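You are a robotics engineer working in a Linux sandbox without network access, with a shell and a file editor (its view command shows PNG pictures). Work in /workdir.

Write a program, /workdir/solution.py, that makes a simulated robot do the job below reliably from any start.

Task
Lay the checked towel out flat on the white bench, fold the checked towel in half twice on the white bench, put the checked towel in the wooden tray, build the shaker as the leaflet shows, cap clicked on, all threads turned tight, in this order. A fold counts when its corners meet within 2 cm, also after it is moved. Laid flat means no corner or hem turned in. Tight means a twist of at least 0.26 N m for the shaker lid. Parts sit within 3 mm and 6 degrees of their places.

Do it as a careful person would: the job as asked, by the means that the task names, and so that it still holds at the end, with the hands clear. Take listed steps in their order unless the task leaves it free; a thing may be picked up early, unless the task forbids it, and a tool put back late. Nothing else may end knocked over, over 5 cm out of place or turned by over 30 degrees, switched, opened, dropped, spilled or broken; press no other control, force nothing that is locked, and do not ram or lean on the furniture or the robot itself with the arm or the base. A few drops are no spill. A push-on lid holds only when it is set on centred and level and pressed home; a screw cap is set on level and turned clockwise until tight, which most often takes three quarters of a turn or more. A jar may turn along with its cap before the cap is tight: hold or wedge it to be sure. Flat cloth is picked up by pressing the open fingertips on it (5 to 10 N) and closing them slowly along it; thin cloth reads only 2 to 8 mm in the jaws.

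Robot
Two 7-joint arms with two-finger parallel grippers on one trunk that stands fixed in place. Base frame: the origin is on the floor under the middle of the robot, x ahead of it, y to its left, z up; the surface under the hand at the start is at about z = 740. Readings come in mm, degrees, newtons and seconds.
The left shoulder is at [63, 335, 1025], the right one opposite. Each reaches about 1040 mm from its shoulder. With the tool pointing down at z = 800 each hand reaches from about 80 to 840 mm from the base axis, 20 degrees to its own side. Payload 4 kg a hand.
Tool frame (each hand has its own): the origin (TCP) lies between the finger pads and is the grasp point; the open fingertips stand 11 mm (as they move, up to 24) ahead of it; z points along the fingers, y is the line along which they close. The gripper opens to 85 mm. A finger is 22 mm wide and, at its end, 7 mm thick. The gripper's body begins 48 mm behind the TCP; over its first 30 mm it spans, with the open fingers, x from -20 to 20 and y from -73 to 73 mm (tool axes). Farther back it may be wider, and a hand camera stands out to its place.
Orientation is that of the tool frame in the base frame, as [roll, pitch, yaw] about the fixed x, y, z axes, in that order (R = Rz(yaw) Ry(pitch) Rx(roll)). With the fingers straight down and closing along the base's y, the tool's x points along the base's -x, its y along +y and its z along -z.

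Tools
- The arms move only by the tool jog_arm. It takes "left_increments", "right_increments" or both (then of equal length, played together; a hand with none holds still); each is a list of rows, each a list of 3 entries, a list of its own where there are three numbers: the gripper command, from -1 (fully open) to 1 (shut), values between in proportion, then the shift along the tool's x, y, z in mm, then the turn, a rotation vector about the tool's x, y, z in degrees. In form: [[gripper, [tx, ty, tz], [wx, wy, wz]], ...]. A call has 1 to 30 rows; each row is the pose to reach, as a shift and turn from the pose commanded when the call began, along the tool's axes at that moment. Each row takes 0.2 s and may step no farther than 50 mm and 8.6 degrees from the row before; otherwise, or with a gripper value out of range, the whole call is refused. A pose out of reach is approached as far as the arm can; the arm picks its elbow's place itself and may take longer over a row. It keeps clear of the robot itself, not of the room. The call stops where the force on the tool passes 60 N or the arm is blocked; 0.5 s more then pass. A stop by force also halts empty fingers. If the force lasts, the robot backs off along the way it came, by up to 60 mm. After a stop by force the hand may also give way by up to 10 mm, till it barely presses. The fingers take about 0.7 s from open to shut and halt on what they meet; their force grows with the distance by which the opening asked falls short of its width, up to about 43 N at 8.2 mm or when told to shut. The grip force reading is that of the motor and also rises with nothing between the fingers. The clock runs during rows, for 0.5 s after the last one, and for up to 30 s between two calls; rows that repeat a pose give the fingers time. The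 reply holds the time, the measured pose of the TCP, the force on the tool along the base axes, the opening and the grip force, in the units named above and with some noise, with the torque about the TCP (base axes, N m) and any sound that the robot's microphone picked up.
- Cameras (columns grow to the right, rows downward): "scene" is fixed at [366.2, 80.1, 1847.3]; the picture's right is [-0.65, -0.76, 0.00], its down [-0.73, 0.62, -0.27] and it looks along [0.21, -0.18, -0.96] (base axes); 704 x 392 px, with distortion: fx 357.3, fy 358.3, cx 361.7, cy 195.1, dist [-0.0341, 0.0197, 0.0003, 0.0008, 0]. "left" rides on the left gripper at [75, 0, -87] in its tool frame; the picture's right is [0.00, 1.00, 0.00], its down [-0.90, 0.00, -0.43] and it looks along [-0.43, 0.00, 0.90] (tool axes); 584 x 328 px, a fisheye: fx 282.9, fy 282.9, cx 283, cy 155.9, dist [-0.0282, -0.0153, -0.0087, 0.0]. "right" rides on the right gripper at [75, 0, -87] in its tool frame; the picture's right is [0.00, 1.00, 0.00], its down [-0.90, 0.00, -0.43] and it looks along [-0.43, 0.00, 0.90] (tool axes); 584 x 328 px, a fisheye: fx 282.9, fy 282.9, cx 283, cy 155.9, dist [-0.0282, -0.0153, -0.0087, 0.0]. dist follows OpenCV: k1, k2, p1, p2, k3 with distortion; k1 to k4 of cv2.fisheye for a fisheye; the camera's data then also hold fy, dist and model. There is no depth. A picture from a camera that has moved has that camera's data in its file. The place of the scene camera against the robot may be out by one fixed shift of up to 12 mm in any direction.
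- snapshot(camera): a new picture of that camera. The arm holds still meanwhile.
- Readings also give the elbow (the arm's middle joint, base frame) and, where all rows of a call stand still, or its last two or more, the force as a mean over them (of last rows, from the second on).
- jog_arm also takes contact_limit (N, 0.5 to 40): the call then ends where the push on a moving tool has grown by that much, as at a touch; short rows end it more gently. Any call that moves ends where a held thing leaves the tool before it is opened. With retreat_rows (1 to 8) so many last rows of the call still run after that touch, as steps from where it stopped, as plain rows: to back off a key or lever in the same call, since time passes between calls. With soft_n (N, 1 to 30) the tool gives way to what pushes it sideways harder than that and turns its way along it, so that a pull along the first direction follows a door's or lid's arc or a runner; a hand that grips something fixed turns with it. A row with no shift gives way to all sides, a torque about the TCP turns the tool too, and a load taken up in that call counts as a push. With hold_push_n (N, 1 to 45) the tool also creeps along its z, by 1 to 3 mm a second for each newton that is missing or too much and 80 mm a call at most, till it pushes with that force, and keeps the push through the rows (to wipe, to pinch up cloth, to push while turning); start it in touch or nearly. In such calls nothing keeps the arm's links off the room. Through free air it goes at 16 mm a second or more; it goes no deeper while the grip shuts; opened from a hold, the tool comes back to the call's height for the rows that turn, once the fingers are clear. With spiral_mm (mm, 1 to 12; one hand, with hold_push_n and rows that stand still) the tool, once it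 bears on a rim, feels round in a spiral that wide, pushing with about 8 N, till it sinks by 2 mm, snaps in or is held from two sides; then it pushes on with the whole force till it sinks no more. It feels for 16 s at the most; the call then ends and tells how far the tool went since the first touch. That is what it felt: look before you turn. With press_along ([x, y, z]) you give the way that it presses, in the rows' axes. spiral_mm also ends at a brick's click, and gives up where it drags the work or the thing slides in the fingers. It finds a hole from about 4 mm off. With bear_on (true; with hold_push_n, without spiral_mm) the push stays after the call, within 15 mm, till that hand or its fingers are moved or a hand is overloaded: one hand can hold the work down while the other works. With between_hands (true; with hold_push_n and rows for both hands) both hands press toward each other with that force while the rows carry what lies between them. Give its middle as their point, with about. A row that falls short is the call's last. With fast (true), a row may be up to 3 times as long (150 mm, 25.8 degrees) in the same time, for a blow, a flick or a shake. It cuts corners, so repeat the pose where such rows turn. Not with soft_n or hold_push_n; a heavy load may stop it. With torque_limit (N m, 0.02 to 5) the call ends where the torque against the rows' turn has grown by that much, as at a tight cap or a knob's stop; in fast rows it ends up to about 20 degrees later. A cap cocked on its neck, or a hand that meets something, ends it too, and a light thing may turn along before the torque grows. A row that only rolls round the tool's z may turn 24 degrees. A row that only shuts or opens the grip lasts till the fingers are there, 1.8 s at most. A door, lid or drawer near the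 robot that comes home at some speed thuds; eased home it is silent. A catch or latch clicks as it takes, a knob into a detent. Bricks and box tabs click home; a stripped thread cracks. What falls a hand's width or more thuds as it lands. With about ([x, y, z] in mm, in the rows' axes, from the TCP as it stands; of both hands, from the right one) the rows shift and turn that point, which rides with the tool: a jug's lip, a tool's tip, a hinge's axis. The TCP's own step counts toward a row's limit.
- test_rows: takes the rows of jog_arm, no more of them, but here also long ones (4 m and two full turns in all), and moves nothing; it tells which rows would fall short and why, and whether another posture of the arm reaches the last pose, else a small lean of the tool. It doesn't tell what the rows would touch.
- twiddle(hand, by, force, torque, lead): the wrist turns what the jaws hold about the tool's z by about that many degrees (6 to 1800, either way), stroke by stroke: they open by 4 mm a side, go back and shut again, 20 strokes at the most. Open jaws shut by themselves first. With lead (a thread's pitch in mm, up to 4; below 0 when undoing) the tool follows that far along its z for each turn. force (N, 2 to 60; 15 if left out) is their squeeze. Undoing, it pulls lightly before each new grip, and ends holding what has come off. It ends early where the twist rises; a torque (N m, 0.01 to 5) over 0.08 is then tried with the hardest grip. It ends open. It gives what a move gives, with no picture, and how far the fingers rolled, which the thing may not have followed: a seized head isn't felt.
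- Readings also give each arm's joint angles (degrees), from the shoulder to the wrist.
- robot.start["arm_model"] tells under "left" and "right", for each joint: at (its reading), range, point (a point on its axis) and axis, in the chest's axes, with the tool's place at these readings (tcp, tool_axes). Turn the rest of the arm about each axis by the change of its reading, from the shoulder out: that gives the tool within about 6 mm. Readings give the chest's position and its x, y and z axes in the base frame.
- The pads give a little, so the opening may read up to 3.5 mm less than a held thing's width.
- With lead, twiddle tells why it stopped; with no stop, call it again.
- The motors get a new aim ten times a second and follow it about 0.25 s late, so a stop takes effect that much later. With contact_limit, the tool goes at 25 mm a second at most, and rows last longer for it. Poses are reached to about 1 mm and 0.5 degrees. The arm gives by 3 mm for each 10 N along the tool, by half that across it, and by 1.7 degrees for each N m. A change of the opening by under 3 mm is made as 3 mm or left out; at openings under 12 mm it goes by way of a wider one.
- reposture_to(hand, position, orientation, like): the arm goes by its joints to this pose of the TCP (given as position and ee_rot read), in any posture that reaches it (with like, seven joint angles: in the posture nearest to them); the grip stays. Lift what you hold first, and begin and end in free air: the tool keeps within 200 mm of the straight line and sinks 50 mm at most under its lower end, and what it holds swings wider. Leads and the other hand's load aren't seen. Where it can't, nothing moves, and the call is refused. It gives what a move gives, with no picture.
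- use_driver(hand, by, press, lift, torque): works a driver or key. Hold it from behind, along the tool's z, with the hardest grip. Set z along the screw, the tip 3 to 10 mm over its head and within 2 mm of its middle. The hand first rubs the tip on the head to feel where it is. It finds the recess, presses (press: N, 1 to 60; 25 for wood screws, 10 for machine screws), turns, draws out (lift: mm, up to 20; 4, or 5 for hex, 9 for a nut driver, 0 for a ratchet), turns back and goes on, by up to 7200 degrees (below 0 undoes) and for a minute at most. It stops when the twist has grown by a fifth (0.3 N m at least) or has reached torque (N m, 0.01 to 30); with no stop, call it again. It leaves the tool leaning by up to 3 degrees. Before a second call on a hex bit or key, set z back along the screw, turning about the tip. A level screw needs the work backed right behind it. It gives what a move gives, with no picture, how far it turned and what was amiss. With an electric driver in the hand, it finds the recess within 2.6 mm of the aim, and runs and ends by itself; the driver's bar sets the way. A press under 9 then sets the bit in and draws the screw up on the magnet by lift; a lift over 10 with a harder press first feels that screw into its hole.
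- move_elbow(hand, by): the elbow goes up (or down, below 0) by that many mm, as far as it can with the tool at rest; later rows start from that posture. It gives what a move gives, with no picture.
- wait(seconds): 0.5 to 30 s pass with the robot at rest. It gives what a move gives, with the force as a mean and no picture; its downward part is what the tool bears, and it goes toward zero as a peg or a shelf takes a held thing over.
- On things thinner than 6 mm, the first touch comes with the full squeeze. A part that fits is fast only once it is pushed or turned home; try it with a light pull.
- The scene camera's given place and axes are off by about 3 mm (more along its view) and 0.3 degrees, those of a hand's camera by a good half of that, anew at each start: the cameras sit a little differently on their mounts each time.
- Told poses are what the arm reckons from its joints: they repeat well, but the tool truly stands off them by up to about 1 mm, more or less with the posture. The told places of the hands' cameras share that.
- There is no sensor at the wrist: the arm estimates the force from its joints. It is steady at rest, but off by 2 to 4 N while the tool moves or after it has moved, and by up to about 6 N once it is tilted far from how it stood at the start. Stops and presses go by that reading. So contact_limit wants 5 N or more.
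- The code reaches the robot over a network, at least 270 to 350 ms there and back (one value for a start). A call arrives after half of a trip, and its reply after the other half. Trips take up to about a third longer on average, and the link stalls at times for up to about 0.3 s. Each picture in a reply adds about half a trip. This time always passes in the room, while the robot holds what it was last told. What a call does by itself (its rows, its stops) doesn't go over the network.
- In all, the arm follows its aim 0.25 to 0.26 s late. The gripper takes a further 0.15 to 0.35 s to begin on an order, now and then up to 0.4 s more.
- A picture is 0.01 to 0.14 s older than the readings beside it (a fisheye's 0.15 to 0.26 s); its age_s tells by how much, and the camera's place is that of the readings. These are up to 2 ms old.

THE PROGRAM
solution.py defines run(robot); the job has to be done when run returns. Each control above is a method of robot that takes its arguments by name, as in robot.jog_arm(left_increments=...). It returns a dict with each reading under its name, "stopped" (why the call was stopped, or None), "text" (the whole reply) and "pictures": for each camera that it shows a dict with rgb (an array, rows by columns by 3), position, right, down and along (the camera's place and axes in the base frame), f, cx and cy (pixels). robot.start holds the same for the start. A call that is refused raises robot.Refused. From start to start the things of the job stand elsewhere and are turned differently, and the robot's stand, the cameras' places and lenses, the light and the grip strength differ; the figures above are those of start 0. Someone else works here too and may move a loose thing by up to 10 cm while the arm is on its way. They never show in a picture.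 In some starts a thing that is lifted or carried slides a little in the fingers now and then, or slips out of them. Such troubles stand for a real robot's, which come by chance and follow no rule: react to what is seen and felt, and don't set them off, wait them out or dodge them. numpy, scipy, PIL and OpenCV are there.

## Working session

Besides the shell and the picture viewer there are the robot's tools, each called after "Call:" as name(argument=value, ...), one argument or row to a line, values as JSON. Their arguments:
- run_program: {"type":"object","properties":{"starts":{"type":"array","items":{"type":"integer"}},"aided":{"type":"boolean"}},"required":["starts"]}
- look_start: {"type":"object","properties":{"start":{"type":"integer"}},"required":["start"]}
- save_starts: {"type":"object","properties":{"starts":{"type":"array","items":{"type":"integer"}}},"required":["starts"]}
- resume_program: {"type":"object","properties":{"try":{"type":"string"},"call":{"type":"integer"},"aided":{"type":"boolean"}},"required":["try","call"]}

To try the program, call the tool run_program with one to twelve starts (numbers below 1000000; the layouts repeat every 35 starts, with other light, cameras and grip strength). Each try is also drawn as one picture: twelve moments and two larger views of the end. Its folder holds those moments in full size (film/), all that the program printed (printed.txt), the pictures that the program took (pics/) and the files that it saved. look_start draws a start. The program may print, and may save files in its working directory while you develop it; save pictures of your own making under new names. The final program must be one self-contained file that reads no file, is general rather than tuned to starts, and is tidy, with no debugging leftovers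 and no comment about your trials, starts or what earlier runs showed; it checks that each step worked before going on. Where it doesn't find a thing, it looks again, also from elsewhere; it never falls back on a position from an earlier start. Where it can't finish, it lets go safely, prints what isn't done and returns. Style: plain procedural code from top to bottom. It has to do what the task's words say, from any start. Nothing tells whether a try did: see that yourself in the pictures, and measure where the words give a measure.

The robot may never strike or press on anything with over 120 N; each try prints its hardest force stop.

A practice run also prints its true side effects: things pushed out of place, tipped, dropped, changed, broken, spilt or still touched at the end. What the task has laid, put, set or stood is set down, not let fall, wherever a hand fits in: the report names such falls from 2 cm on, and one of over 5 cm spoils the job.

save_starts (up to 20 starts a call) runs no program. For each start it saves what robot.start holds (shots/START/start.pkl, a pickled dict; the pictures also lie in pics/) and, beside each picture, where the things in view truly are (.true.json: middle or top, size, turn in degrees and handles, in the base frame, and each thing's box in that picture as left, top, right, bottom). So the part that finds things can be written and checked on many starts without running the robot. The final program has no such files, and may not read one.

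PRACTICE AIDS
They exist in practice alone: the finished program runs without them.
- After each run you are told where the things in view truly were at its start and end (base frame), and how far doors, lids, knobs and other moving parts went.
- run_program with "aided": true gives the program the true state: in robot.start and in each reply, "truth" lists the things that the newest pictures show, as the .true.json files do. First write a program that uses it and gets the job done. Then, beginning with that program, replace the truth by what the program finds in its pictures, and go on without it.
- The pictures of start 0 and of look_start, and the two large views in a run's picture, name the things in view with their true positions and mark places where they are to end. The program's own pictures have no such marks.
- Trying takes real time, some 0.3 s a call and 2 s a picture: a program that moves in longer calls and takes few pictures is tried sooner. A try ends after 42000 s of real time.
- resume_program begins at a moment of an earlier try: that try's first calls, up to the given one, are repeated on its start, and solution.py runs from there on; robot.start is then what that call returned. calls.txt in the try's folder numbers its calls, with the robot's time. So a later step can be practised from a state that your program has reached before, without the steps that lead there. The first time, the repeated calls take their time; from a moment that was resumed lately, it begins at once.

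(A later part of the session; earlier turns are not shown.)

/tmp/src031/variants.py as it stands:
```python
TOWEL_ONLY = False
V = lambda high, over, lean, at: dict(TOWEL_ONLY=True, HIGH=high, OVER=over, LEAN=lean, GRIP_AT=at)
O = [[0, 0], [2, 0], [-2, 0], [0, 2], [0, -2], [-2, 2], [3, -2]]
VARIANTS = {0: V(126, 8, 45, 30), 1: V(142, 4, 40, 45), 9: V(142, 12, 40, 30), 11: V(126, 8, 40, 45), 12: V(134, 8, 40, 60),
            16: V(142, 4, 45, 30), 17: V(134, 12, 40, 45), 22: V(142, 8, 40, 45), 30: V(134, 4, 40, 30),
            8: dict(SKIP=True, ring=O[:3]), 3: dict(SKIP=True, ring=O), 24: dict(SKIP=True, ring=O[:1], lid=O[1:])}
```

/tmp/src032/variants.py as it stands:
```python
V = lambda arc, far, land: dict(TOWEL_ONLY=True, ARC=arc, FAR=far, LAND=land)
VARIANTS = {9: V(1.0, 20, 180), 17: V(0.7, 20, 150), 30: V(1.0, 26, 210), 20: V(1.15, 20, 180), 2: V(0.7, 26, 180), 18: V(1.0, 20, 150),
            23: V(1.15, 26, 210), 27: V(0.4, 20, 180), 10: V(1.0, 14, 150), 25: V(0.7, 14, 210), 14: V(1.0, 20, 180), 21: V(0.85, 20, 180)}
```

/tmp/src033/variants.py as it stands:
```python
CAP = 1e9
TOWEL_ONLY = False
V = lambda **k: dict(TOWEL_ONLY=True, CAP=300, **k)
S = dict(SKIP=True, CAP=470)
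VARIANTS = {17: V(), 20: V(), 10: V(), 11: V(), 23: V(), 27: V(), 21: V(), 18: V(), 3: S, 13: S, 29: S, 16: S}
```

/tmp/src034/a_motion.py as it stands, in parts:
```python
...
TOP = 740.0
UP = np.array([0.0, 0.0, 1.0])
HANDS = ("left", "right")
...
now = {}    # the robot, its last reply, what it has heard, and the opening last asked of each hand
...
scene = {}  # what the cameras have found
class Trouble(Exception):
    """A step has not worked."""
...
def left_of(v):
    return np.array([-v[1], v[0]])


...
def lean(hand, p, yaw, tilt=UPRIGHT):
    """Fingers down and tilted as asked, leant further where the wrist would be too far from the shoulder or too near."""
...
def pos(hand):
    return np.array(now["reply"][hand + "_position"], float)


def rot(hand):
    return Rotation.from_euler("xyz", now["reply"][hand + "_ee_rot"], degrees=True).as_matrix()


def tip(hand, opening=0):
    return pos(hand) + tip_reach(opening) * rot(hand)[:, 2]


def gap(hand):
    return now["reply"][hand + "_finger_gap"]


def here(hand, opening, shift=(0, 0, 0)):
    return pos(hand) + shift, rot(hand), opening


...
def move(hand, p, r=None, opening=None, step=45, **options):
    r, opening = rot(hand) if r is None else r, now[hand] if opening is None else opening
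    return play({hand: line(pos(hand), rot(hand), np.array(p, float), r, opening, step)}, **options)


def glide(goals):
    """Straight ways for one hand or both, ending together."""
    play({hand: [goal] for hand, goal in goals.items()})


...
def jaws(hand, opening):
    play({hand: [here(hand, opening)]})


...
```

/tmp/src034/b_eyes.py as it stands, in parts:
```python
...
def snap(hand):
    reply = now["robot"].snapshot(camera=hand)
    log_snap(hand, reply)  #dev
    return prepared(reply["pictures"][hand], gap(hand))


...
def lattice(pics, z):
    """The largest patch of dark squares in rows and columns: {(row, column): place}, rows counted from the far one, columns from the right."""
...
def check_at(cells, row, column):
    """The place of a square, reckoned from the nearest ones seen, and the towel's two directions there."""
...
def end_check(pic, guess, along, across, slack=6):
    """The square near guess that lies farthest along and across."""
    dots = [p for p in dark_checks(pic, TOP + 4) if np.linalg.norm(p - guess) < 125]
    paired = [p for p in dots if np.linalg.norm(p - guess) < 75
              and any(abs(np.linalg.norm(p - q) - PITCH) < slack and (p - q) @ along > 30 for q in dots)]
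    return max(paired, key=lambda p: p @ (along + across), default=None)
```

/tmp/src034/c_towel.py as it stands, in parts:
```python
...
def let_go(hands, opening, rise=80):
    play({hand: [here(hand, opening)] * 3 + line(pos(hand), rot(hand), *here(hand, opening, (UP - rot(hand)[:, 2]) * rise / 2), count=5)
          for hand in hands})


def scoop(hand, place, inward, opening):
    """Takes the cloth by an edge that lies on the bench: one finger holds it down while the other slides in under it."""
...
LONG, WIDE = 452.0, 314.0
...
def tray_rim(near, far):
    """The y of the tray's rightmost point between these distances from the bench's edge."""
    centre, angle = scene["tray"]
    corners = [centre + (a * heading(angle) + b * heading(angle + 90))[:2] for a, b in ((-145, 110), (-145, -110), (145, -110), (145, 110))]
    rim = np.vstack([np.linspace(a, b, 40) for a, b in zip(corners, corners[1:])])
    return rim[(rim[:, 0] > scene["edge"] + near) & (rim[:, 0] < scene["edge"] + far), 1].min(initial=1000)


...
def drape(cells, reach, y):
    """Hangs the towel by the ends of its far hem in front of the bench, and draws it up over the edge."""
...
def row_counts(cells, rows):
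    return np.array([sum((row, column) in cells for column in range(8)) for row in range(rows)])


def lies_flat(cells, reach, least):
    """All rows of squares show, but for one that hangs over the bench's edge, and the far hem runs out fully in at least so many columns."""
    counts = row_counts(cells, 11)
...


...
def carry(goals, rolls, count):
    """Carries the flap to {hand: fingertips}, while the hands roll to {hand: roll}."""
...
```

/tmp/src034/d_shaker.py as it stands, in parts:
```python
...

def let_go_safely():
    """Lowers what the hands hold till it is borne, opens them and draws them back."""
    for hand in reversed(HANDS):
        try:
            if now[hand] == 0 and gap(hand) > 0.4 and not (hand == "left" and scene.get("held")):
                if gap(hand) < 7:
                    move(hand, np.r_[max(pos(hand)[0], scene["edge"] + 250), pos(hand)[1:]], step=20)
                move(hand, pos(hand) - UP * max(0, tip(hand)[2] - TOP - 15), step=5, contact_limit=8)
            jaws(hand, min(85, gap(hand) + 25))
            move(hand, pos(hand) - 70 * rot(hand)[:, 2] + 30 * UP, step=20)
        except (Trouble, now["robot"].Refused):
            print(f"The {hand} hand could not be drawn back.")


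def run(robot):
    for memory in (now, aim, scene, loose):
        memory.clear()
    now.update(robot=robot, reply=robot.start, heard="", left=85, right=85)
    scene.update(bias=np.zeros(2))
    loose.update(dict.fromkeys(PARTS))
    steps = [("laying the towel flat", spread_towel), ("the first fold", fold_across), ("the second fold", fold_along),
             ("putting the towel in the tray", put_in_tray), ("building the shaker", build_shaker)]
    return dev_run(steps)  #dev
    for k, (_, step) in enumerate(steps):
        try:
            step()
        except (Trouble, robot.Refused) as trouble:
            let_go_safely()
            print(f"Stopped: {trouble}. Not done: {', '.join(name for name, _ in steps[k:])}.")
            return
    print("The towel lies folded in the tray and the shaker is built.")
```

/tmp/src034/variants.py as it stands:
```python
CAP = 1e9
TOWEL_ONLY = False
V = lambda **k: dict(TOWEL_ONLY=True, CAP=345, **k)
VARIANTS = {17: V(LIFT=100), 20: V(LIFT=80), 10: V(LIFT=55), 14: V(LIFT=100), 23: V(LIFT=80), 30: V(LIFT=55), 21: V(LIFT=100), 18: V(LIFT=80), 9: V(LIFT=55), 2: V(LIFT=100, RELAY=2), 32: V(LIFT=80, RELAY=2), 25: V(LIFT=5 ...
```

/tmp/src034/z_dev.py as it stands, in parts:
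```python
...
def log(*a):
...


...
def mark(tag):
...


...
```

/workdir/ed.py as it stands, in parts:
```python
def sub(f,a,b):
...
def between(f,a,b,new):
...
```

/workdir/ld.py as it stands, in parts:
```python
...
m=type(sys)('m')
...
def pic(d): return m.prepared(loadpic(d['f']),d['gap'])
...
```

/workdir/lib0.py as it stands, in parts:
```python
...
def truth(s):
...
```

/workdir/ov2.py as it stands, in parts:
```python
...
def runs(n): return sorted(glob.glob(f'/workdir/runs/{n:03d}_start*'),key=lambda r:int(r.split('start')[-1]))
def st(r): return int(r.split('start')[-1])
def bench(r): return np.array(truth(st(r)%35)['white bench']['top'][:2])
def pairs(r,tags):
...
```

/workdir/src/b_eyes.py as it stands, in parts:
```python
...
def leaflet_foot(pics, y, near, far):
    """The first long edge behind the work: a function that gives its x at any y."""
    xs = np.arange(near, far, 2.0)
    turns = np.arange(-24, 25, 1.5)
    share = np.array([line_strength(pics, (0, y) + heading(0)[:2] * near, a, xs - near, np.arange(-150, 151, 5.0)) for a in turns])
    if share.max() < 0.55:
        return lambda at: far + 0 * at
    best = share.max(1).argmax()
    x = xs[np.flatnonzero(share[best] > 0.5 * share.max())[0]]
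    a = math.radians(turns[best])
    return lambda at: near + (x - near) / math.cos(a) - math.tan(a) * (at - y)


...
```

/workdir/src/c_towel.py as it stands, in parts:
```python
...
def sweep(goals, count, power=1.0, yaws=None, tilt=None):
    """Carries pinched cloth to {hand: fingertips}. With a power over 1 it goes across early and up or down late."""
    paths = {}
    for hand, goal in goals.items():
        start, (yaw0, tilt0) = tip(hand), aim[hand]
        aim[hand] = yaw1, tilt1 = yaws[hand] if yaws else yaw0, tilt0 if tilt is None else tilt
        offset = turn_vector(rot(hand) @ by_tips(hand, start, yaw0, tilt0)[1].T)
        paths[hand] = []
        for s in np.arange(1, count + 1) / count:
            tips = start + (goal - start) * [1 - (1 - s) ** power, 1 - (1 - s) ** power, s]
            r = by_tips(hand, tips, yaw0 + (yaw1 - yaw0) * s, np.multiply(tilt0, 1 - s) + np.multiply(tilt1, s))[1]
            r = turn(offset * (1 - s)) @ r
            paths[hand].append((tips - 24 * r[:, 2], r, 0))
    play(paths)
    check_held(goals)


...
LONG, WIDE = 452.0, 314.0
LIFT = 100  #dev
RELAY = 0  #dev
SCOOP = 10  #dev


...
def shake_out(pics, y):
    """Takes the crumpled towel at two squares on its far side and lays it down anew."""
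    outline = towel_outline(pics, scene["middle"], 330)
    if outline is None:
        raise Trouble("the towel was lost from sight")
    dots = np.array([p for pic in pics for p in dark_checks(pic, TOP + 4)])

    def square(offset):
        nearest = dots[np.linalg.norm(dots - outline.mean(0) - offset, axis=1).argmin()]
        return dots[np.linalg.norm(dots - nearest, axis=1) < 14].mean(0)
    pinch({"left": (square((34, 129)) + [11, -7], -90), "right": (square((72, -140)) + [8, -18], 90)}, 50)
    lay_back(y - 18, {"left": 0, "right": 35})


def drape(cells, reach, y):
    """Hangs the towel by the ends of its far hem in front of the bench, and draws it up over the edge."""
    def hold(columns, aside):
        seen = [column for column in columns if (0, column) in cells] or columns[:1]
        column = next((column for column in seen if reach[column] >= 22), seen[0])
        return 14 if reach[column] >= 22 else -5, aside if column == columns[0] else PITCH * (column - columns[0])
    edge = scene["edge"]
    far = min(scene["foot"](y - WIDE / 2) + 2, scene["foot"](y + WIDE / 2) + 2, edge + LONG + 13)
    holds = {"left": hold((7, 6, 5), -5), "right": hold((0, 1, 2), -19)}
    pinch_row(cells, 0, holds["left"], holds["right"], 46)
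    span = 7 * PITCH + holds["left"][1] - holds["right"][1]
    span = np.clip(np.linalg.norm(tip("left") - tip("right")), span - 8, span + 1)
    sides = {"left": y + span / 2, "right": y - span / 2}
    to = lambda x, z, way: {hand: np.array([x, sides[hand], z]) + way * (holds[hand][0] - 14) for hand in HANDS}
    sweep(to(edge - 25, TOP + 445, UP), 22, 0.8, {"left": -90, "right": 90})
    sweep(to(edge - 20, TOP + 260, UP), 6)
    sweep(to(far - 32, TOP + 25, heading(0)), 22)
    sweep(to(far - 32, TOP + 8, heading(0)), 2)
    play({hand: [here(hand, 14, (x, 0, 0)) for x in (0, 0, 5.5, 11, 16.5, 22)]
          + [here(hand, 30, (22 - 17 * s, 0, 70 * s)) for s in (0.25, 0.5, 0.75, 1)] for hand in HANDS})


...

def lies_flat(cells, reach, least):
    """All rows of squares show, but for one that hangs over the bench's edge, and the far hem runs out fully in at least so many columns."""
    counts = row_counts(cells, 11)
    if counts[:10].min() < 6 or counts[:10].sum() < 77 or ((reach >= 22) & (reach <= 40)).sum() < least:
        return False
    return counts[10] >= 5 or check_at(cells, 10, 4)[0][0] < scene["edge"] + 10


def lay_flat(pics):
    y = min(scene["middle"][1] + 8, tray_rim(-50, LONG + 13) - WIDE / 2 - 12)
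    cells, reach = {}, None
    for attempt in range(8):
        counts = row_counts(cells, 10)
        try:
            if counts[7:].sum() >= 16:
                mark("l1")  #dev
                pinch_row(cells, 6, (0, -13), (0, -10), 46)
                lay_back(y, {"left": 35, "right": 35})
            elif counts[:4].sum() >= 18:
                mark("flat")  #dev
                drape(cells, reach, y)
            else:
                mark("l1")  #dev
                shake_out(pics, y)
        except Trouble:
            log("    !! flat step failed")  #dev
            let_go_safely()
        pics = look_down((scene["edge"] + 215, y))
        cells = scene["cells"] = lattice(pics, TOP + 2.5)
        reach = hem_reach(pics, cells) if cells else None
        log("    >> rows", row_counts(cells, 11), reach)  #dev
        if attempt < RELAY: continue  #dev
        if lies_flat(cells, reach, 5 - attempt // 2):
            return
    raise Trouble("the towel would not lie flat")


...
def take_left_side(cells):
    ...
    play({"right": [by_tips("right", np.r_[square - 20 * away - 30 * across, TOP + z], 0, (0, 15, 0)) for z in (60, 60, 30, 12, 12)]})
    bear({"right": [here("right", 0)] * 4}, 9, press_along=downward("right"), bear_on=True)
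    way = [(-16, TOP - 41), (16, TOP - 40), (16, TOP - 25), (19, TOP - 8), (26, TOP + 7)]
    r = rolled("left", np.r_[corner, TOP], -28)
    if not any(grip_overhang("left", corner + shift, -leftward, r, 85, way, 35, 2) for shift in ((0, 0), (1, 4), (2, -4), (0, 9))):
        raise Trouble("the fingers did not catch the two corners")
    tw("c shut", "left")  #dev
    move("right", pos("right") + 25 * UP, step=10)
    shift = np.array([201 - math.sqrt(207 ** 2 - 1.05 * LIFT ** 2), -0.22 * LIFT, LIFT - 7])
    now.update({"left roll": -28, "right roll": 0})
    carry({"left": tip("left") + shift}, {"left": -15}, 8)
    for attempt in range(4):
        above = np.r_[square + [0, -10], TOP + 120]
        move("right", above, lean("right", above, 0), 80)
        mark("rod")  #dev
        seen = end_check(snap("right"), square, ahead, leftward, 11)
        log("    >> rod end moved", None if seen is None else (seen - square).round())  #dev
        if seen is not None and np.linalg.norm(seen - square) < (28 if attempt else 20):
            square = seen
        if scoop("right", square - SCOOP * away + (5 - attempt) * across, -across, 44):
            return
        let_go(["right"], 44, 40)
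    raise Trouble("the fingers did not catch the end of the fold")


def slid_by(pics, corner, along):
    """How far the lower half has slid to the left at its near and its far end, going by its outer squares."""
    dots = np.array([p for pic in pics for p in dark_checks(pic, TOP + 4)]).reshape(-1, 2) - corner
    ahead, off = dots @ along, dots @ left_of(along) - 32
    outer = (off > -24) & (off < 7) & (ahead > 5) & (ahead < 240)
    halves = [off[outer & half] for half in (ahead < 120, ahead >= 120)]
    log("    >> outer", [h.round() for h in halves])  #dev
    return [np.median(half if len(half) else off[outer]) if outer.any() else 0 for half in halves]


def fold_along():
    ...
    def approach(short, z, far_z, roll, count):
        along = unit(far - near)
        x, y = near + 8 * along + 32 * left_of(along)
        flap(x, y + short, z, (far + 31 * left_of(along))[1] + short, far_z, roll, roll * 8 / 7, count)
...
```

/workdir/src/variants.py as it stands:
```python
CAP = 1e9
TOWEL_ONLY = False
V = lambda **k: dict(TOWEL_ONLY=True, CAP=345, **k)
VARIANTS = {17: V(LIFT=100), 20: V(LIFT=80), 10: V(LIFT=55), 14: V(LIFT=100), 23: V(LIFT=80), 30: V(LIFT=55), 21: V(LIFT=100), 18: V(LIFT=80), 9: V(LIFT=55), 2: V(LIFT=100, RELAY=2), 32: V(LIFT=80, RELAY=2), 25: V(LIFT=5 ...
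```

```bash
cd /workdir && cat > /tmp/d4.py <<'E'
import sys,os;sys.path.insert(0,'/workdir')
from ov2 import *
out=[]
for n in (31,32,33,34):
  for r in runs(n):
    if not os.path.exists(r+'/log.txt'): continue
    L=open(r+'/log.txt').read().split('\n');b=bench(r)
    k=[i for i,l in enumerate(L) if 'TW l1' in l]
    if not k: continue
    T=np.array(json.loads(re.search(r'\[\[.*\]\]',L[k[0]])[0]))[:,:2]-b
    L=L[:k[0]]
    def last(h,pat):
        l=[x for x in L if re.match(r'\d+ t \S+ %s '%h,x) and re.search(pat,x)]
        return l
    row=[]
    for h in 'lr':
        c=last(h,'pinch/clamp');p=np.array(json.loads(re.search(r'\[.*?\]',c[0])[0]))[:2]-b
        pre=last(h,'/pinch')[-1];p0=np.array(json.loads(re.search(r'\[.*?\]',pre)[0]))[:2]-b
        g=[float(re.search(r'gap (\S+)',x)[1]) for x in c]
        s=last(h,'/sweep');gs=float(re.search(r'gap (\S+)',s[0])[1])
        row.append(f'{p0.round(1)} {g[-1]} {gs}')
    out.append((p0[0],f'{n}/{st(r):2d} L {row[0]:28s} R {row[1]:28s} A {T[0][0]+350:.0f} B {T[1][0]+350:.0f} AB {np.linalg.norm(T[0]-T[1]):.0f} D {T[3]+[350,306]}'))
for o in sorted(out,key=lambda o:float(re.search(r'L \[ *(\S+)',o[1])[1])): print(o[1])
E
python3 /tmp/d4.py
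```

```text
34/17 L [-102.8 -186.7] 3.3 3.3      R [ -61.1 -464.9] 2.4 2.4      A 269 B 303 AB 300 D [128.  12.]
32/17 L [-100.6 -186.2] 2.7 2.7      R [ -61.  -464.9] 2.4 2.4      A 308 B 309 AB 310 D [140.   5.]
33/17 L [-100.2 -186.4] 6.0 2.7      R [ -60.3 -464.7] 2.4 2.4      A 303 B 319 AB 311 D [139.   7.]
34/32 L [-100.  -186.3] 3.2 3.2      R [ -59.1 -467.7] 2.5 2.5      A 296 B 316 AB 312 D [146.   7.]
31/17 L [ -99.8 -185.9] 3.3 3.3      R [ -61.2 -464.9] 2.4 2.4      A 315 B 319 AB 312 D [142.   5.]
34/21 L [ -99.6 -185.6] 3.3 3.3      R [ -57.3 -465.4] 2.4 2.4      A 316 B 314 AB 297 D [140.  11.]
33/21 L [ -99.5 -185.4] 3.3 3.3      R [ -57.5 -465.5] 2.4 2.4      A 313 B 321 AB 311 D [142.  13.]
32/21 L [ -99.2 -185.4] 3.3 3.3      R [ -56.5 -466.5] 2.4 2.4      A 309 B 307 AB 306 D [138.   5.]
33/23 L [ -99.1 -185.9] 3.1 3.1      R [ -61.4 -465.2] 2.4 2.4      A 282 B 308 AB 298 D [141.  10.]
31/16 L [ -98.9 -185.2] 3.2 3.2      R [ -60.3 -466.4] 2.4 2.4      A 293 B 306 AB 310 D [141.   4.]
32/14 L [ -98.9 -187.2] 2.8 2.8      R [ -57.9 -465.7] 2.4 2.4      A 312 B 312 AB 287 D [144.   6.]
34/23 L [ -98.9 -186. ] 3.1 3.1      R [ -61.1 -465.7] 2.4 2.4      A 312 B 309 AB 307 D [140.  13.]
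32/23 L [ -98.8 -184.8] 3.1 3.1      R [ -61.5 -465.1] 2.4 2.4      A 308 B 323 AB 288 D [89. 23.]
32/27 L [ -98.7 -184.2] 3.2 3.2      R [ -58.5 -466.9] 2.6 2.6      A 309 B 321 AB 312 D [146.   1.]
34/14 L [ -98.3 -187. ] 3.6 2.8      R [ -57.9 -465.5] 2.4 2.4      A 283 B 317 AB 293 D [139.  13.]
33/27 L [ -98.2 -184.1] 2.9 2.9      R [ -59.1 -466.4] 2.6 2.6      A 310 B 324 AB 309 D [96. 17.]
34/10 L [ -98.1 -187.5] 3.2 3.2      R [ -60.8 -465.8] 2.3 2.3      A 310 B 306 AB 304 D [139.  17.]
32/ 9 L [ -98.  -185.9] 2.7 2.7      R [ -59.3 -468.7] 2.3 2.3      A 315 B 325 AB 312 D [152.   1.]
33/10 L [ -98. -187.] 3.2 3.2        R [ -61.1 -465.7] 2.3 2.3      A 303 B 313 AB 311 D [140.  15.]
31/ 9 L [ -97.9 -185.3] 2.7 2.7      R [ -60.7 -470.2] 2.3 2.3      A 314 B 326 AB 312 D [147.  -2.]
34/30 L [ -97.4 -185.4] 3.2 3.2      R [ -59.3 -464.8] 2.5 2.5      A 317 B 329 AB 314 D [106.  16.]
32/10 L [ -97.3 -188.4] 3.5 3.2      R [ -60.2 -466.4] 2.3 2.3      A 294 B 313 AB 302 D [138.   2.]
33/20 L [ -97.2 -183. ] 2.8 2.8      R [ -61.2 -462.3] 2.4 2.4      A 312 B 326 AB 314 D [114.  17.]
34/ 9 L [ -97.2 -185.5] 2.7 2.7      R [ -59.7 -469.7] 2.3 2.3      A 314 B 322 AB 311 D [159.   9.]
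34/ 2 L [ -96.9 -188.6] 3.2 3.2      R [ -60.2 -466.9] 2.5 2.5      A 298 B 318 AB 314 D [149.   7.]
31/12 L [ -96.7 -185.9] 2.7 2.7      R [ -59.4 -466.2] 2.3 2.3      A 312 B 320 AB 311 D [147.   7.]
32/30 L [ -96.7 -184. ] 3.2 3.2      R [ -59.2 -465.1] 2.5 2.5      A 316 B 329 AB 313 D [44. 30.]
32/18 L [ -96.5 -183.7] 2.9 2.9      R [ -60.5 -464.6] 2.5 2.5      A 306 B 324 AB 312 D [112.   9.]
34/18 L [ -96.5 -183.8] 2.9 2.9      R [ -60.  -463.7] 2.5 2.5      A 304 B 325 AB 313 D [103.  16.]
33/18 L [ -96.4 -183.4] 3.2 2.9      R [ -60.  -464.3] 2.5 2.5      A 318 B 327 AB 310 D [159.  12.]
32/ 2 L [ -96.2 -186.9] 3.2 3.2      R [ -60.4 -466.4] 2.5 2.5      A 308 B 311 AB 308 D [147.   4.]
32/20 L [ -96.2 -183.5] 2.8 2.8      R [ -60.9 -462.4] 2.4 2.4      A 313 B 324 AB 314 D [127.  -6.]
34/20 L [ -96.2 -183.4] 2.8 2.8      R [ -60.  -462.4] 2.4 2.4      A 312 B 329 AB 314 D [104.   8.]
31/ 0 L [ -95.9 -184.5] 2.7 2.7      R [ -59.8 -464.3] 2.3 2.3      A 303 B 308 AB 298 D [148.   8.]
31/30 L [ -95.9 -184.1] 3.2 3.2      R [ -59.1 -465. ] 2.5 2.5      A 315 B 329 AB 313 D [101.  11.]
33/11 L [ -95.9 -181.2] 2.8 2.8      R [ -59.1 -465.3] 2.5 2.5      A 314 B 323 AB 312 D [111.  22.]
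31/11 L [ -95.  -179.9] 2.8 2.8      R [ -60.1 -465.2] 2.5 2.5      A 320 B 327 AB 313 D [113.   8.]
31/ 1 L [ -94.3 -187. ] 2.8 2.8      R [ -58.6 -465.1] 2.4 2.4      A 302 B 320 AB 311 D [152.   5.]
32/25 L [ -93.4 -182.8] 2.8 2.8      R [ -56.  -466.4] 2.4 2.4      A 309 B 328 AB 314 D [152.   4.]
34/25 L [ -93.3 -184.1] 2.8 2.8      R [ -57.  -465.4] 2.4 2.4      A 305 B 325 AB 311 D [149.  10.]
31/22 L [ -92.7 -151.4] 2.8 2.8      R [ -51.8 -434.4] 2.4 2.4      A 312 B 314 AB 306 D [ 8. 52.]
```

```bash
cd /workdir && tail -12 runs/034_start17/log.txt | cut -c1-220; head -5 runs/034_start17/calls.txt | cut -c1-300; ls runs/034_start17 | head; cat > /tmp/d5.py <<'E'
import sys,os;sys.path.insert(0,'/workdir')
from ov2 import *
from scipy.spatial.transform import Rotation as R
for r in runs(34):
    L=open(r+'/log.txt').read().split('\n')
    k=[i for i,l in enumerate(L) if 'snap left' in l and 'c shut' in l];j=[i for i,l in enumerate(L) if '>> rod end' in l]
    if not k or not j: continue
    def last(i):
        x=[x for x in L[:i] if re.match(r'\d+ t \S+ l ',x)][-1];p,e=[np.array(json.loads(v)) for v in re.findall(r'\[.*?\]',x)[:2]]
        z=R.from_euler('xyz',e,degrees=True).as_matrix()[:,2];return p+24*z,z
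    (t0,z0),(t1,z1)=last(k[0]),last(j[0]);e=bench(r)[0]-350
    T=[np.array(json.loads(re.search(r'\[\[.*\]\]',l)[0])) for l in L if 'TW c shut' in l or 'TW rod' in l][:2]
    print(st(r),'tip0',(t0-[e,0,740]).round(),'sin0',round(-z0[0],2),'sin1',round(-z1[0],2),'shift',(t1-t0).round(),'A0',T[0][0]-t0.round(),'A1',T[1][0]-t1.round(),L[j[0]][20:])
E
python3 /tmp/d5.py
```

```text
   AT strainer [596.0, -502.0, 759.0] 0 -90.0 [740.0, 779.0]
   AT ring [404.0, -509.0, 752.0] 0 -90.0 [748.0, 756.0]
   AT lid [307.0, -508.0, 767.0] 0 -90.0 [748.0, 786.0]
   AT cap [628.0, -424.0, 750.0] 0 -145.0 [740.0, 760.0]
108 t 241.8 r [413.0, -63.6, 802.1] [174, 0, -1] F [-1.0, -1.0, -0.4] gap 69.6 0.0 q [44, 39, 6, 102, 1, 43, -40] el [253, -151, 1353] let_go_safely/jaws 
109 t 243.6 r [414.1, -56.4, 902.8] [174, 0, -1] F [-1.2, -0.5, -0.6] gap 69.6 0.1 q [45, 30, 6, 95, 2, 59, -41] el [212, -186, 1390] dev_run/let_go_safely 
110 t 245.6 l [317.6, -92.7, 861.9] [165, -5, 0] F [-25.3, 0.6, -1.4] gap 2.4 40.4 q [77, 31, 29, 110, -38, 32, -22] el [115, 120, 1385] dev_run/let_go_safely 
    !! left hand out of reach, approached as far as the arm can: row 6 (row 6: the arm would meet the other arm; short by 15.0 mm and 0.0 degrees)
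111 t 247.1 l [318.3, -94.2, 857.6] [165, -6, 0] F [0.7, -0.1, -1.3] gap 2.4 40.9 q [77, 31, 29, 111, -38, 31, -22] el [117, 118, 1384] dev_run/let_go_safely stopped in row 4 (left hand): the force on the tool changed by
112 t 248.7 l [318.2, -93.8, 857.6] [165, -6, 0] F [0.9, 0.0, -1.0] gap 27.3 0.1 q [77, 31, 29, 111, -38, 31, -22] el [116, 118, 1384] let_go_safely/jaws 
113 t 251.0 l [298.6, -72.7, 907.7] [168, 4, -2] F [-2.3, 1.0, -0.4] gap 27.3 0.0 q [74, 28, 32, 103, -33, 52, -25] el [120, 141, 1396] dev_run/let_go_safely stopped in row 5 (left hand): the arm was blocked (hand on the
    >> STEP end 251.0
1 3.1 s reposture_to
2 3.4 s snapshot
3 18.1 s reposture_to
4 20.2 s jog_arm
5 20.5 s snapshot
calls.txt
film
film.png
log.txt
pics
printed.txt
solution.py
9 tip0 [-14. -73.   7.] sin0 -0.0 sin1 -0.0 shift [  2. -12.  48.] A0 [12. 28. 21.] A1 [18. 20. 27.]  [-4.  5.]
10 tip0 [-18.  23.   9.] sin0 0.22 sin1 -0.0 shift [  3. -12.  49.] A0 [ 9. 16. 29.] A1 [ 2.  9. 33.]  [-14.  12.]
14 tip0 [-17.  30.   8.] sin0 0.22 sin1 -0.0 shift [ 21. -22.  90.] A0 [10. 18. 33.] A1 [ 2. 10. 37.]  [-28.  15.]
17 tip0 [-17. -74.   7.] sin0 0.16 sin1 -0.0 shift [ 21. -22.  93.] A0 [11. 18. 32.] A1 [ 5. 10. 37.]  [-25.  12.]
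20 tip0 [-17. -19.   6.] sin0 0.29 sin1 -0.0 shift [ 12. -18.  74.] A0 [ 7. 16. 28.] A1 [-3.  9. 31.]  [-30.  12.]
21 tip0 [-18. -12.   8.] sin0 0.01 sin1 -0.0 shift [ 21. -22.  92.] A0 [ 4. 15. 26.] A1 [ 3.  9. 29.]  [-7. 10.]
23 tip0 [-18. -70.   9.] sin0 -0.0 sin1 -0.0 shift [ 12. -17.  71.] A0 [ 9. 18. 32.] A1 [ 9.  9. 35.]  [-13.  12.]
25 tip0 [-14. -16.   7.] sin0 -0.0 sin1 -0.0 shift [  2. -13.  47.] A0 [14. 26. 21.] A1 [18. 19. 27.]  [-7.  5.]
30 tip0 [-16.  26.   7.] sin0 0.35 sin1 0.02 shift [  3. -13.  47.] A0 [16. 17. 29.] A1 [ 4. 10. 36.]  [-36.  12.]
32 tip0 [-15.  81.   7.] sin0 -0.0 sin1 -0.0 shift [ 11. -18.  73.] A0 [ 0.  6. 11.] A1 [ 0.  5. 12.]  [-10.   2.]
```

```bash
cd /workdir && python3 - <<'E'
from ed import *
sub(B,"if share.max() < 0.55:\n        return lambda","if share.max() < 0.33:\n        return lambda")
sub(C,"square((34, 129)) + [11, -7]","square((34, 129)) + [14.5, -5]")
sub(C,'''    """Carries pinched cloth to {hand: fingertips}. With a power over 1 it goes across early and up or down late."""
    paths = {}
''','''    """Carries pinched cloth to {hand: fingertips}, starting and ending softly. With a power over 1 it goes across early."""
    progress = np.cumsum(np.convolve(np.ones(count), np.ones(4))) / (4 * count)
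    paths = {}
''')
sub(C,'''        for s in np.arange(1, count + 1) / count:
            tips = start + (goal - start) * [1 - (1 - s) ** power''','''        for s in progress:
            tips = start + (goal - start) * [1 - (1 - s) ** power''')
sub(C,'''LIFT = 100  #dev
RELAY = 0  #dev
SCOOP = 10  #dev
''','')
sub(C,'''        if attempt < RELAY: continue  #dev
''','')
between(C,'''    shift = np.array([201''','''def slid_by''','''    now.update({"left roll": -28, "right roll": 0})
    carry({"left": tip("left") + [3 - 75 * rot("left")[0, 2], -13, 53]}, {"left": -15}, 6)
    for attempt in range(5):
        above = np.r_[square + [0, -10], TOP + 120]
        move("right", above, lean("right", above, 0), 80)
        mark("rod")  #dev
        seen = end_check(snap("right"), square, ahead, leftward, 11)
        log("    >> rod end moved", None if seen is None else (seen - square).round())  #dev
        if seen is not None and (seen - square)[1] > -20 and np.linalg.norm(seen - square) < 45:
            square = seen
        place = square - 10 * away + (5 - min(attempt, 3)) * across
        place[1] = max(place[1] - 4, min(place[1], tray_rim(place[0] - edge - 14, place[0] - edge + 14) - 26))
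        if scoop("right", place, -across, 44):
            return
        let_go(["right"], 44, 40)
    raise Trouble("the fingers did not catch the end of the fold")


''')
sub(C,"x, y = near + 8 * along + 32 * left_of(along)","x, y = near + 5 * along + 36 * left_of(along)")
sub(C,'''def drape(cells, reach, y):
    """Hangs the towel by the ends of its far hem in front of the bench, and draws it up over the edge."""''','''def drape(cells, reach, y, far):
    """Hangs the towel by the ends of its far hem in front of the bench, and draws it up over the edge till that hem is at far."""''')
sub(C,'''    far = min(scene["foot"](y - WIDE / 2) + 2, scene["foot"](y + WIDE / 2) + 2, edge + LONG + 13)
''','')
sub(C,"drape(cells, reach, y)\n","drape(cells, reach, y, far)\n")
sub(C,'''    cells, reach = {}, None
''','''    far = min(scene["foot"](y - WIDE / 2) + 2, scene["foot"](y + WIDE / 2) + 2, scene["edge"] + LONG + 13)
    cells, reach = {}, None
''')
sub(C,"def lies_flat(cells, reach, least):","def lies_flat(cells, reach, least, far):")
sub(C,'''    return counts[10] >= 5 or check_at(cells, 10, 4)[0][0] < scene["edge"] + 10''','''    return counts[10] >= 5 or check_at(cells, 10, 4)[0][0] < scene["edge"] + 10 and check_at(cells, 0, 4)[0][0] > far - 58''')
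sub(C,"lies_flat(cells, reach, 5 - attempt // 2)","lies_flat(cells, reach, 5 - attempt // 2, far)")
between(D,"def let_go_safely","def run(robot)",'''def let_go_safely():
    """Lowers what the hands hold till it is borne, opens them and draws them back."""
    holding = [hand for hand in HANDS if now[hand] == 0 and gap(hand) > 0.4 and not (hand == "left" and scene.get("held"))]
    hanging = [hand for hand in holding if gap(hand) < 7 and pos(hand)[2] > TOP + 170]
    try:
        if hanging:
            ahead = max(0, scene["edge"] + 250 - min(pos(hand)[0] for hand in hanging))
            glide({hand: here(hand, 0, (ahead, 0, 0)) for hand in hanging})
        for hand in holding:
            move(hand, pos(hand) - UP * max(0, tip(hand)[2] - TOP - 15), step=5, contact_limit=8)
    except (Trouble, now["robot"].Refused):
        print("What the hands hold could not be lowered all the way.")
    for hand in reversed(HANDS):
        try:
            jaws(hand, min(85, gap(hand) + 25))
            move(hand, pos(hand) - 70 * rot(hand)[:, 2] + 30 * UP, step=20)
        except (Trouble, now["robot"].Refused):
            print(f"The {hand} hand could not be drawn back.")


''')
E
cat ed.py; sed -n 95,135p src/d_shaker.py; python3 - <<'E'
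import sys,os;sys.path.insert(0,'/workdir')
from ov2 import *
for n in (32,33,34):
  for r in runs(n):
    L=[l for l in open(r+'/log.txt') if '>> scene' in l]
    P=pairs(r,['flat'])
    if not P: continue
    e=float(re.search(r'\] (\S+) \[',L[0])[1]);f=json.loads(re.search(r'\d (\[\d+, \d+\])',L[0])[1]);far=min(min(f)+2,e+465)
    for a,b in P:
        pics=[pic(a),pic(b)];c=m.lattice(pics,742.5)
        if c: print(n,st(r),m.row_counts(c,11)[10],round(m.check_at(c,0,4)[0][0]-far),round(m.check_at(c,10,4)[0][0]-e),b['open'],end=' | ')
E
```

```text
def sub(f,a,b):
    s=open(f).read(); assert s.count(a)>=1,(f,a[:60]); open(f,'w').write(s.replace(a,b,1))
def between(f,a,b,new):
    s=open(f).read(); i=s.index(a); j=s.index(b,i); open(f,'w').write(s[:i]+new+s[j:])
A='/workdir/src/a_motion.py';C='/workdir/src/c_towel.py';B='/workdir/src/b_eyes.py';D='/workdir/src/d_shaker.py';Z='/workdir/src/z_dev.py'
        middle, tilt, _ = scene["bottle"]
        things.append((middle[:2], 34 if tilt < 20 else 80, TOP + 174))
    return things


def lowest(place, r, drop, things):
    """The lowest height at which the right hand, with a load that reaches down by drop, clears everything here."""
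    outline = ((place, 48, -drop), (place, 78, 30), (place + 75 * r[:2, 0], 38, 55))
    return max([TOP + 20 + drop] + [top + 10 - under for centre, radius, top in things for p, reach, under in outline
                                    if np.linalg.norm(p - centre) < radius + reach])


def free_yaw(centre, opening, things):
    """The least turn of the hand at which its fingers, and beside the bottle its body, have room."""
    def room(yaw):
        ahead, across = heading(yaw)[:2], heading(yaw + 90)[:2]
        fingers = [(centre + side * across * (opening / 2 + s), 12) for side in (1, -1) for s in (0, 12)]
        body = [(centre + side * across * 55, 22) for side in (1, -1)] + [(centre + 75 * ahead, 35)]
        return min([6] + [np.linalg.norm(p - place) - radius - reach for place, radius, top in things
                          for p, reach in fingers + body * (top > TOP + 60)])
    return max(range(-90, 91, 10), key=lambda yaw: room(yaw) - abs(yaw) / 30)


def grasp(name):
    """Feels for the surface beside a part and takes the part. Gives the TCP's place as seen from the middle of its foot."""
    width, opening, _, met, held = PARTS[name]
    for _ in range(5):
        pic, centre, things = locate(name), loose[name], obstacles(name)
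        loop = [(centre + 44 * heading(loop_heading(pic, centre, TOP + 12))[:2], 24, TOP)] if name == "ring" else []
        yaw = free_yaw(centre, opening, things + loop)
        r = lean("right", np.r_[centre, TOP + 70], yaw)
        place, reach = centre - 10 * r[:2, 2], tip_reach(opening)
        if abs(yaw) > 25:
            swing("right", np.r_[place, TOP + 200], r)
        move("right", np.r_[place, max(TOP + 58 + reach, lowest(place, r, reach, things))], r, opening)
        touched = sink("right", TOP - 7 + met + reach)
        level = pos("right")[2] - reach - met
        log("    >> touch", name, yaw, touched, round(level, 1))  #dev
        if touched and level < TOP + (16 if name == "ball" else 12):
            play({"right": [(np.r_[place, level + held + tip_reach(width)], r, opening)] * 2})
            jaws("right", 0)
32 2 8 -29 36 0.99 | 32 2 0 -33 29 0.54 | 32 9 0 -42 -23 0.95 | 32 10 0 -38 -34 0.94 | 32 14 8 -13 50 0.99 | 32 14 0 -31 49 0.38 | 32 14 0 -31 37 0.88 | 32 17 8 -40 8 1.0 | 32 18 8 -30 44 0.96 | 32 18 0 -28 80 0.58 | 32 18 8 -42 30 1.0 | 32 20 0 -41 -20 0.97 | 32 21 8 -29 20 1.0 | 32 23 8 -34 37 0.99 | 32 25 8 -35 16 1.0 | 32 27 8 -42 21 1.0 | 32 30 5 -29 -2 0.99 | 33 10 0 -37 -34 0.92 | 33 11 8 -40 2 1.0 | 33 17 8 -38 10 1.0 | 33 18 8 -32 39 1.0 | 33 20 0 -39 -16 0.97 | 33 21 8 -35 10 1.0 | 33 23 0 -68 2 0.95 | 33 27 8 -43 22 1.0 | 34 2 8 -36 22 1.0 | 34 2 8 -23 34 0.98 | 34 2 0 -209 -152 0.54 | 34 2 8 10 63 0.91 | 34 9 0 -39 -21 0.96 | 34 10 0 -38 -35 0.93 | 34 14 8 -26 36 0.96 | 34 14 7 -23 38 1.0 | 34 17 8 -42 8 1.0 | 34 18 8 -34 43 0.98 | 34 18 0 -74 -3 0.94 | 34 20 2 -40 -22 0.96 | 34 21 8 -23 25 1.0 | 34 23 8 -37 33 1.0 | 34 25 8 -28 23 1.0 | 34 30 0 -39 -15 0.99 | 34 32 8 -43 21 1.0 | 34 32 8 -38 26 1.0 | 
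```

```bash
cd /workdir && printf 'CAP = 1e9\nTOWEL_ONLY = False\nVARIANTS = {}\n' > src/variants.py && python3 build.py dev && python3 mock2.py towel runs/029_start20 2>&1 | tail; python3 mock2.py shaker runs/027_start21 2>&1 | tail -5; python3 build.py final && cat > /tmp/names.py <<'E'
import ast,sys,builtins,symtable
src=open('/workdir/solution.py').read();t=symtable.symtable(src,'s','exec')
G={s.get_name() for s in t.get_symbols() if s.is_assigned() or s.is_imported() or s.is_namespace()};used=set()
def walk(t):
    for s in t.get_symbols():
        if s.is_global() and s.is_referenced():
            used.add(s.get_name())
            if s.get_name() not in G and not hasattr(builtins,s.get_name()): print('UNDEF',t.get_name(),s.get_name())
        if t.get_type()=='function' and s.is_local() and not s.is_referenced() and s.get_name() not in('_','.0') and not any(s.get_name() in [x.get_name() for x in c.get_symbols()] for c in t.get_children()): print('unused',t.get_name(),s.get_name())
    for c in t.get_children(): walk(c)
walk(t);used|={s.get_name() for s in t.get_symbols() if s.is_referenced()};print('unused globals',G-used)
print(len(src.split('\n')),'lines, longest',max(map(len,src.split('\n'))))
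E
python3 /tmp/names.py; grep -n "dev\b\|log(\|mark(\|tw(" solution.py | head
```

```text
  CLOSE 24 ['take_left_side951', 'scoop651', 'bear225']
  CLOSE 24 ['take_left_side951', 'scoop652', 'clamp583']
  CLOSE 25 ['fold_along979', 'flap976', 'carry917']
TROUBLE the towel does not lie well inside the tray
ok t 247
  CLOSE 11 ['set_on1494', 'seat1460', 'sink219']
  CLOSE -4 ['fit1477', 'set_on1496', 'jaws214']
  CLOSE 17 ['build_shaker1558', 'fit1479', 'rise1280']
  CLOSE 11 ['fit1477', 'screw_on1516', 'jaws214']
ok t 239
unused line opening
unused rows_to p0
unused rows_to r0
unused play done
unused loop_heading centre
unused loop_heading z
unused loop_heading a
unused bottle_misfit circle
unused bottle_pose allowed
unused bottle_pose ends
unused bottle_pose way
unused lattice right
unused lattice far
unused leaflet_foot pics
unused hem_reach u
unused hem_reach w
unused hem_reach k
unused end_check guess
unused pinch closing
unused pinch place
unused let_go opening
unused let_go rise
unused grip_overhang last
unused slide_off way
unused slide_off opening
unused slide_off tips
unused slide_off r
unused look_down centre
unused tray_rim centre
unused tray_rim angle
unused lay_back y
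unused lay_back longer
unused lay_back edge
unused lambda x
unused lambda z
unused lambda way
unused slid_by outer
unused packet_corner across
unused push_on by
unused put_in_tray tips
unused put_in_tray side
unused lowest outline
unused room across
unused room fingers
unused room body
unused bring r
unused bring things
unused hook_on pose
unused drop_in name
unused let_go_safely ahead
unused globals {'run'}
1546 lines, longest 157
312:        return np.log(rgb.mean(-1) + 0.1) * plain
313:    grey = np.log(rgb.mean(-1) + 0.1)
504:        shade = cv2.GaussianBlur(np.log(sample(pic, points) + 0.1), (3, 5), 0)
1244:    steps = [np.hypot(*np.gradient(cv2.GaussianBlur(np.log(sample(pic, points).mean(-1) + 0.1), (7, 7), 0))) for pic in pics]
```

```bash
cd /workdir && python3 - <<'E'
from lib0 import truth
print({s:tuple(int(v) for v in truth(s)['white bench']['top'][:2]) for s in range(35)})
E
rm -rf /tmp/src035; cp -r src /tmp/src035; cp solution.py /workdir/final_035.py
```

```text
{0: (680, 210), 1: (730, 210), 2: (730, 110), 3: (730, 210), 4: (680, 210), 5: (730, 160), 6: (680, 210), 7: (680, 210), 8: (730, 210), 9: (630, 110), 10: (630, 210), 11: (630, 110), 12: (680, 210), 13: (630, 210), 14: (630, 210), 15: (730, 160), 16: (680, 160), 17: (580, 110), 18: (730, 260), 19: (680, 160), 20: (580, 160), 21: (680, 160), 22: (680, 160), 23: (680, 110), 24: (630, 160), 25: (730, 160), 26: (730, 160), 27: (730, 260), 28: (680, 160), 29: (730, 260), 30: (580, 210), 31: (680, 160), 32: (730, 260), 33: (730, 110), 34: (730, 260)}
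```

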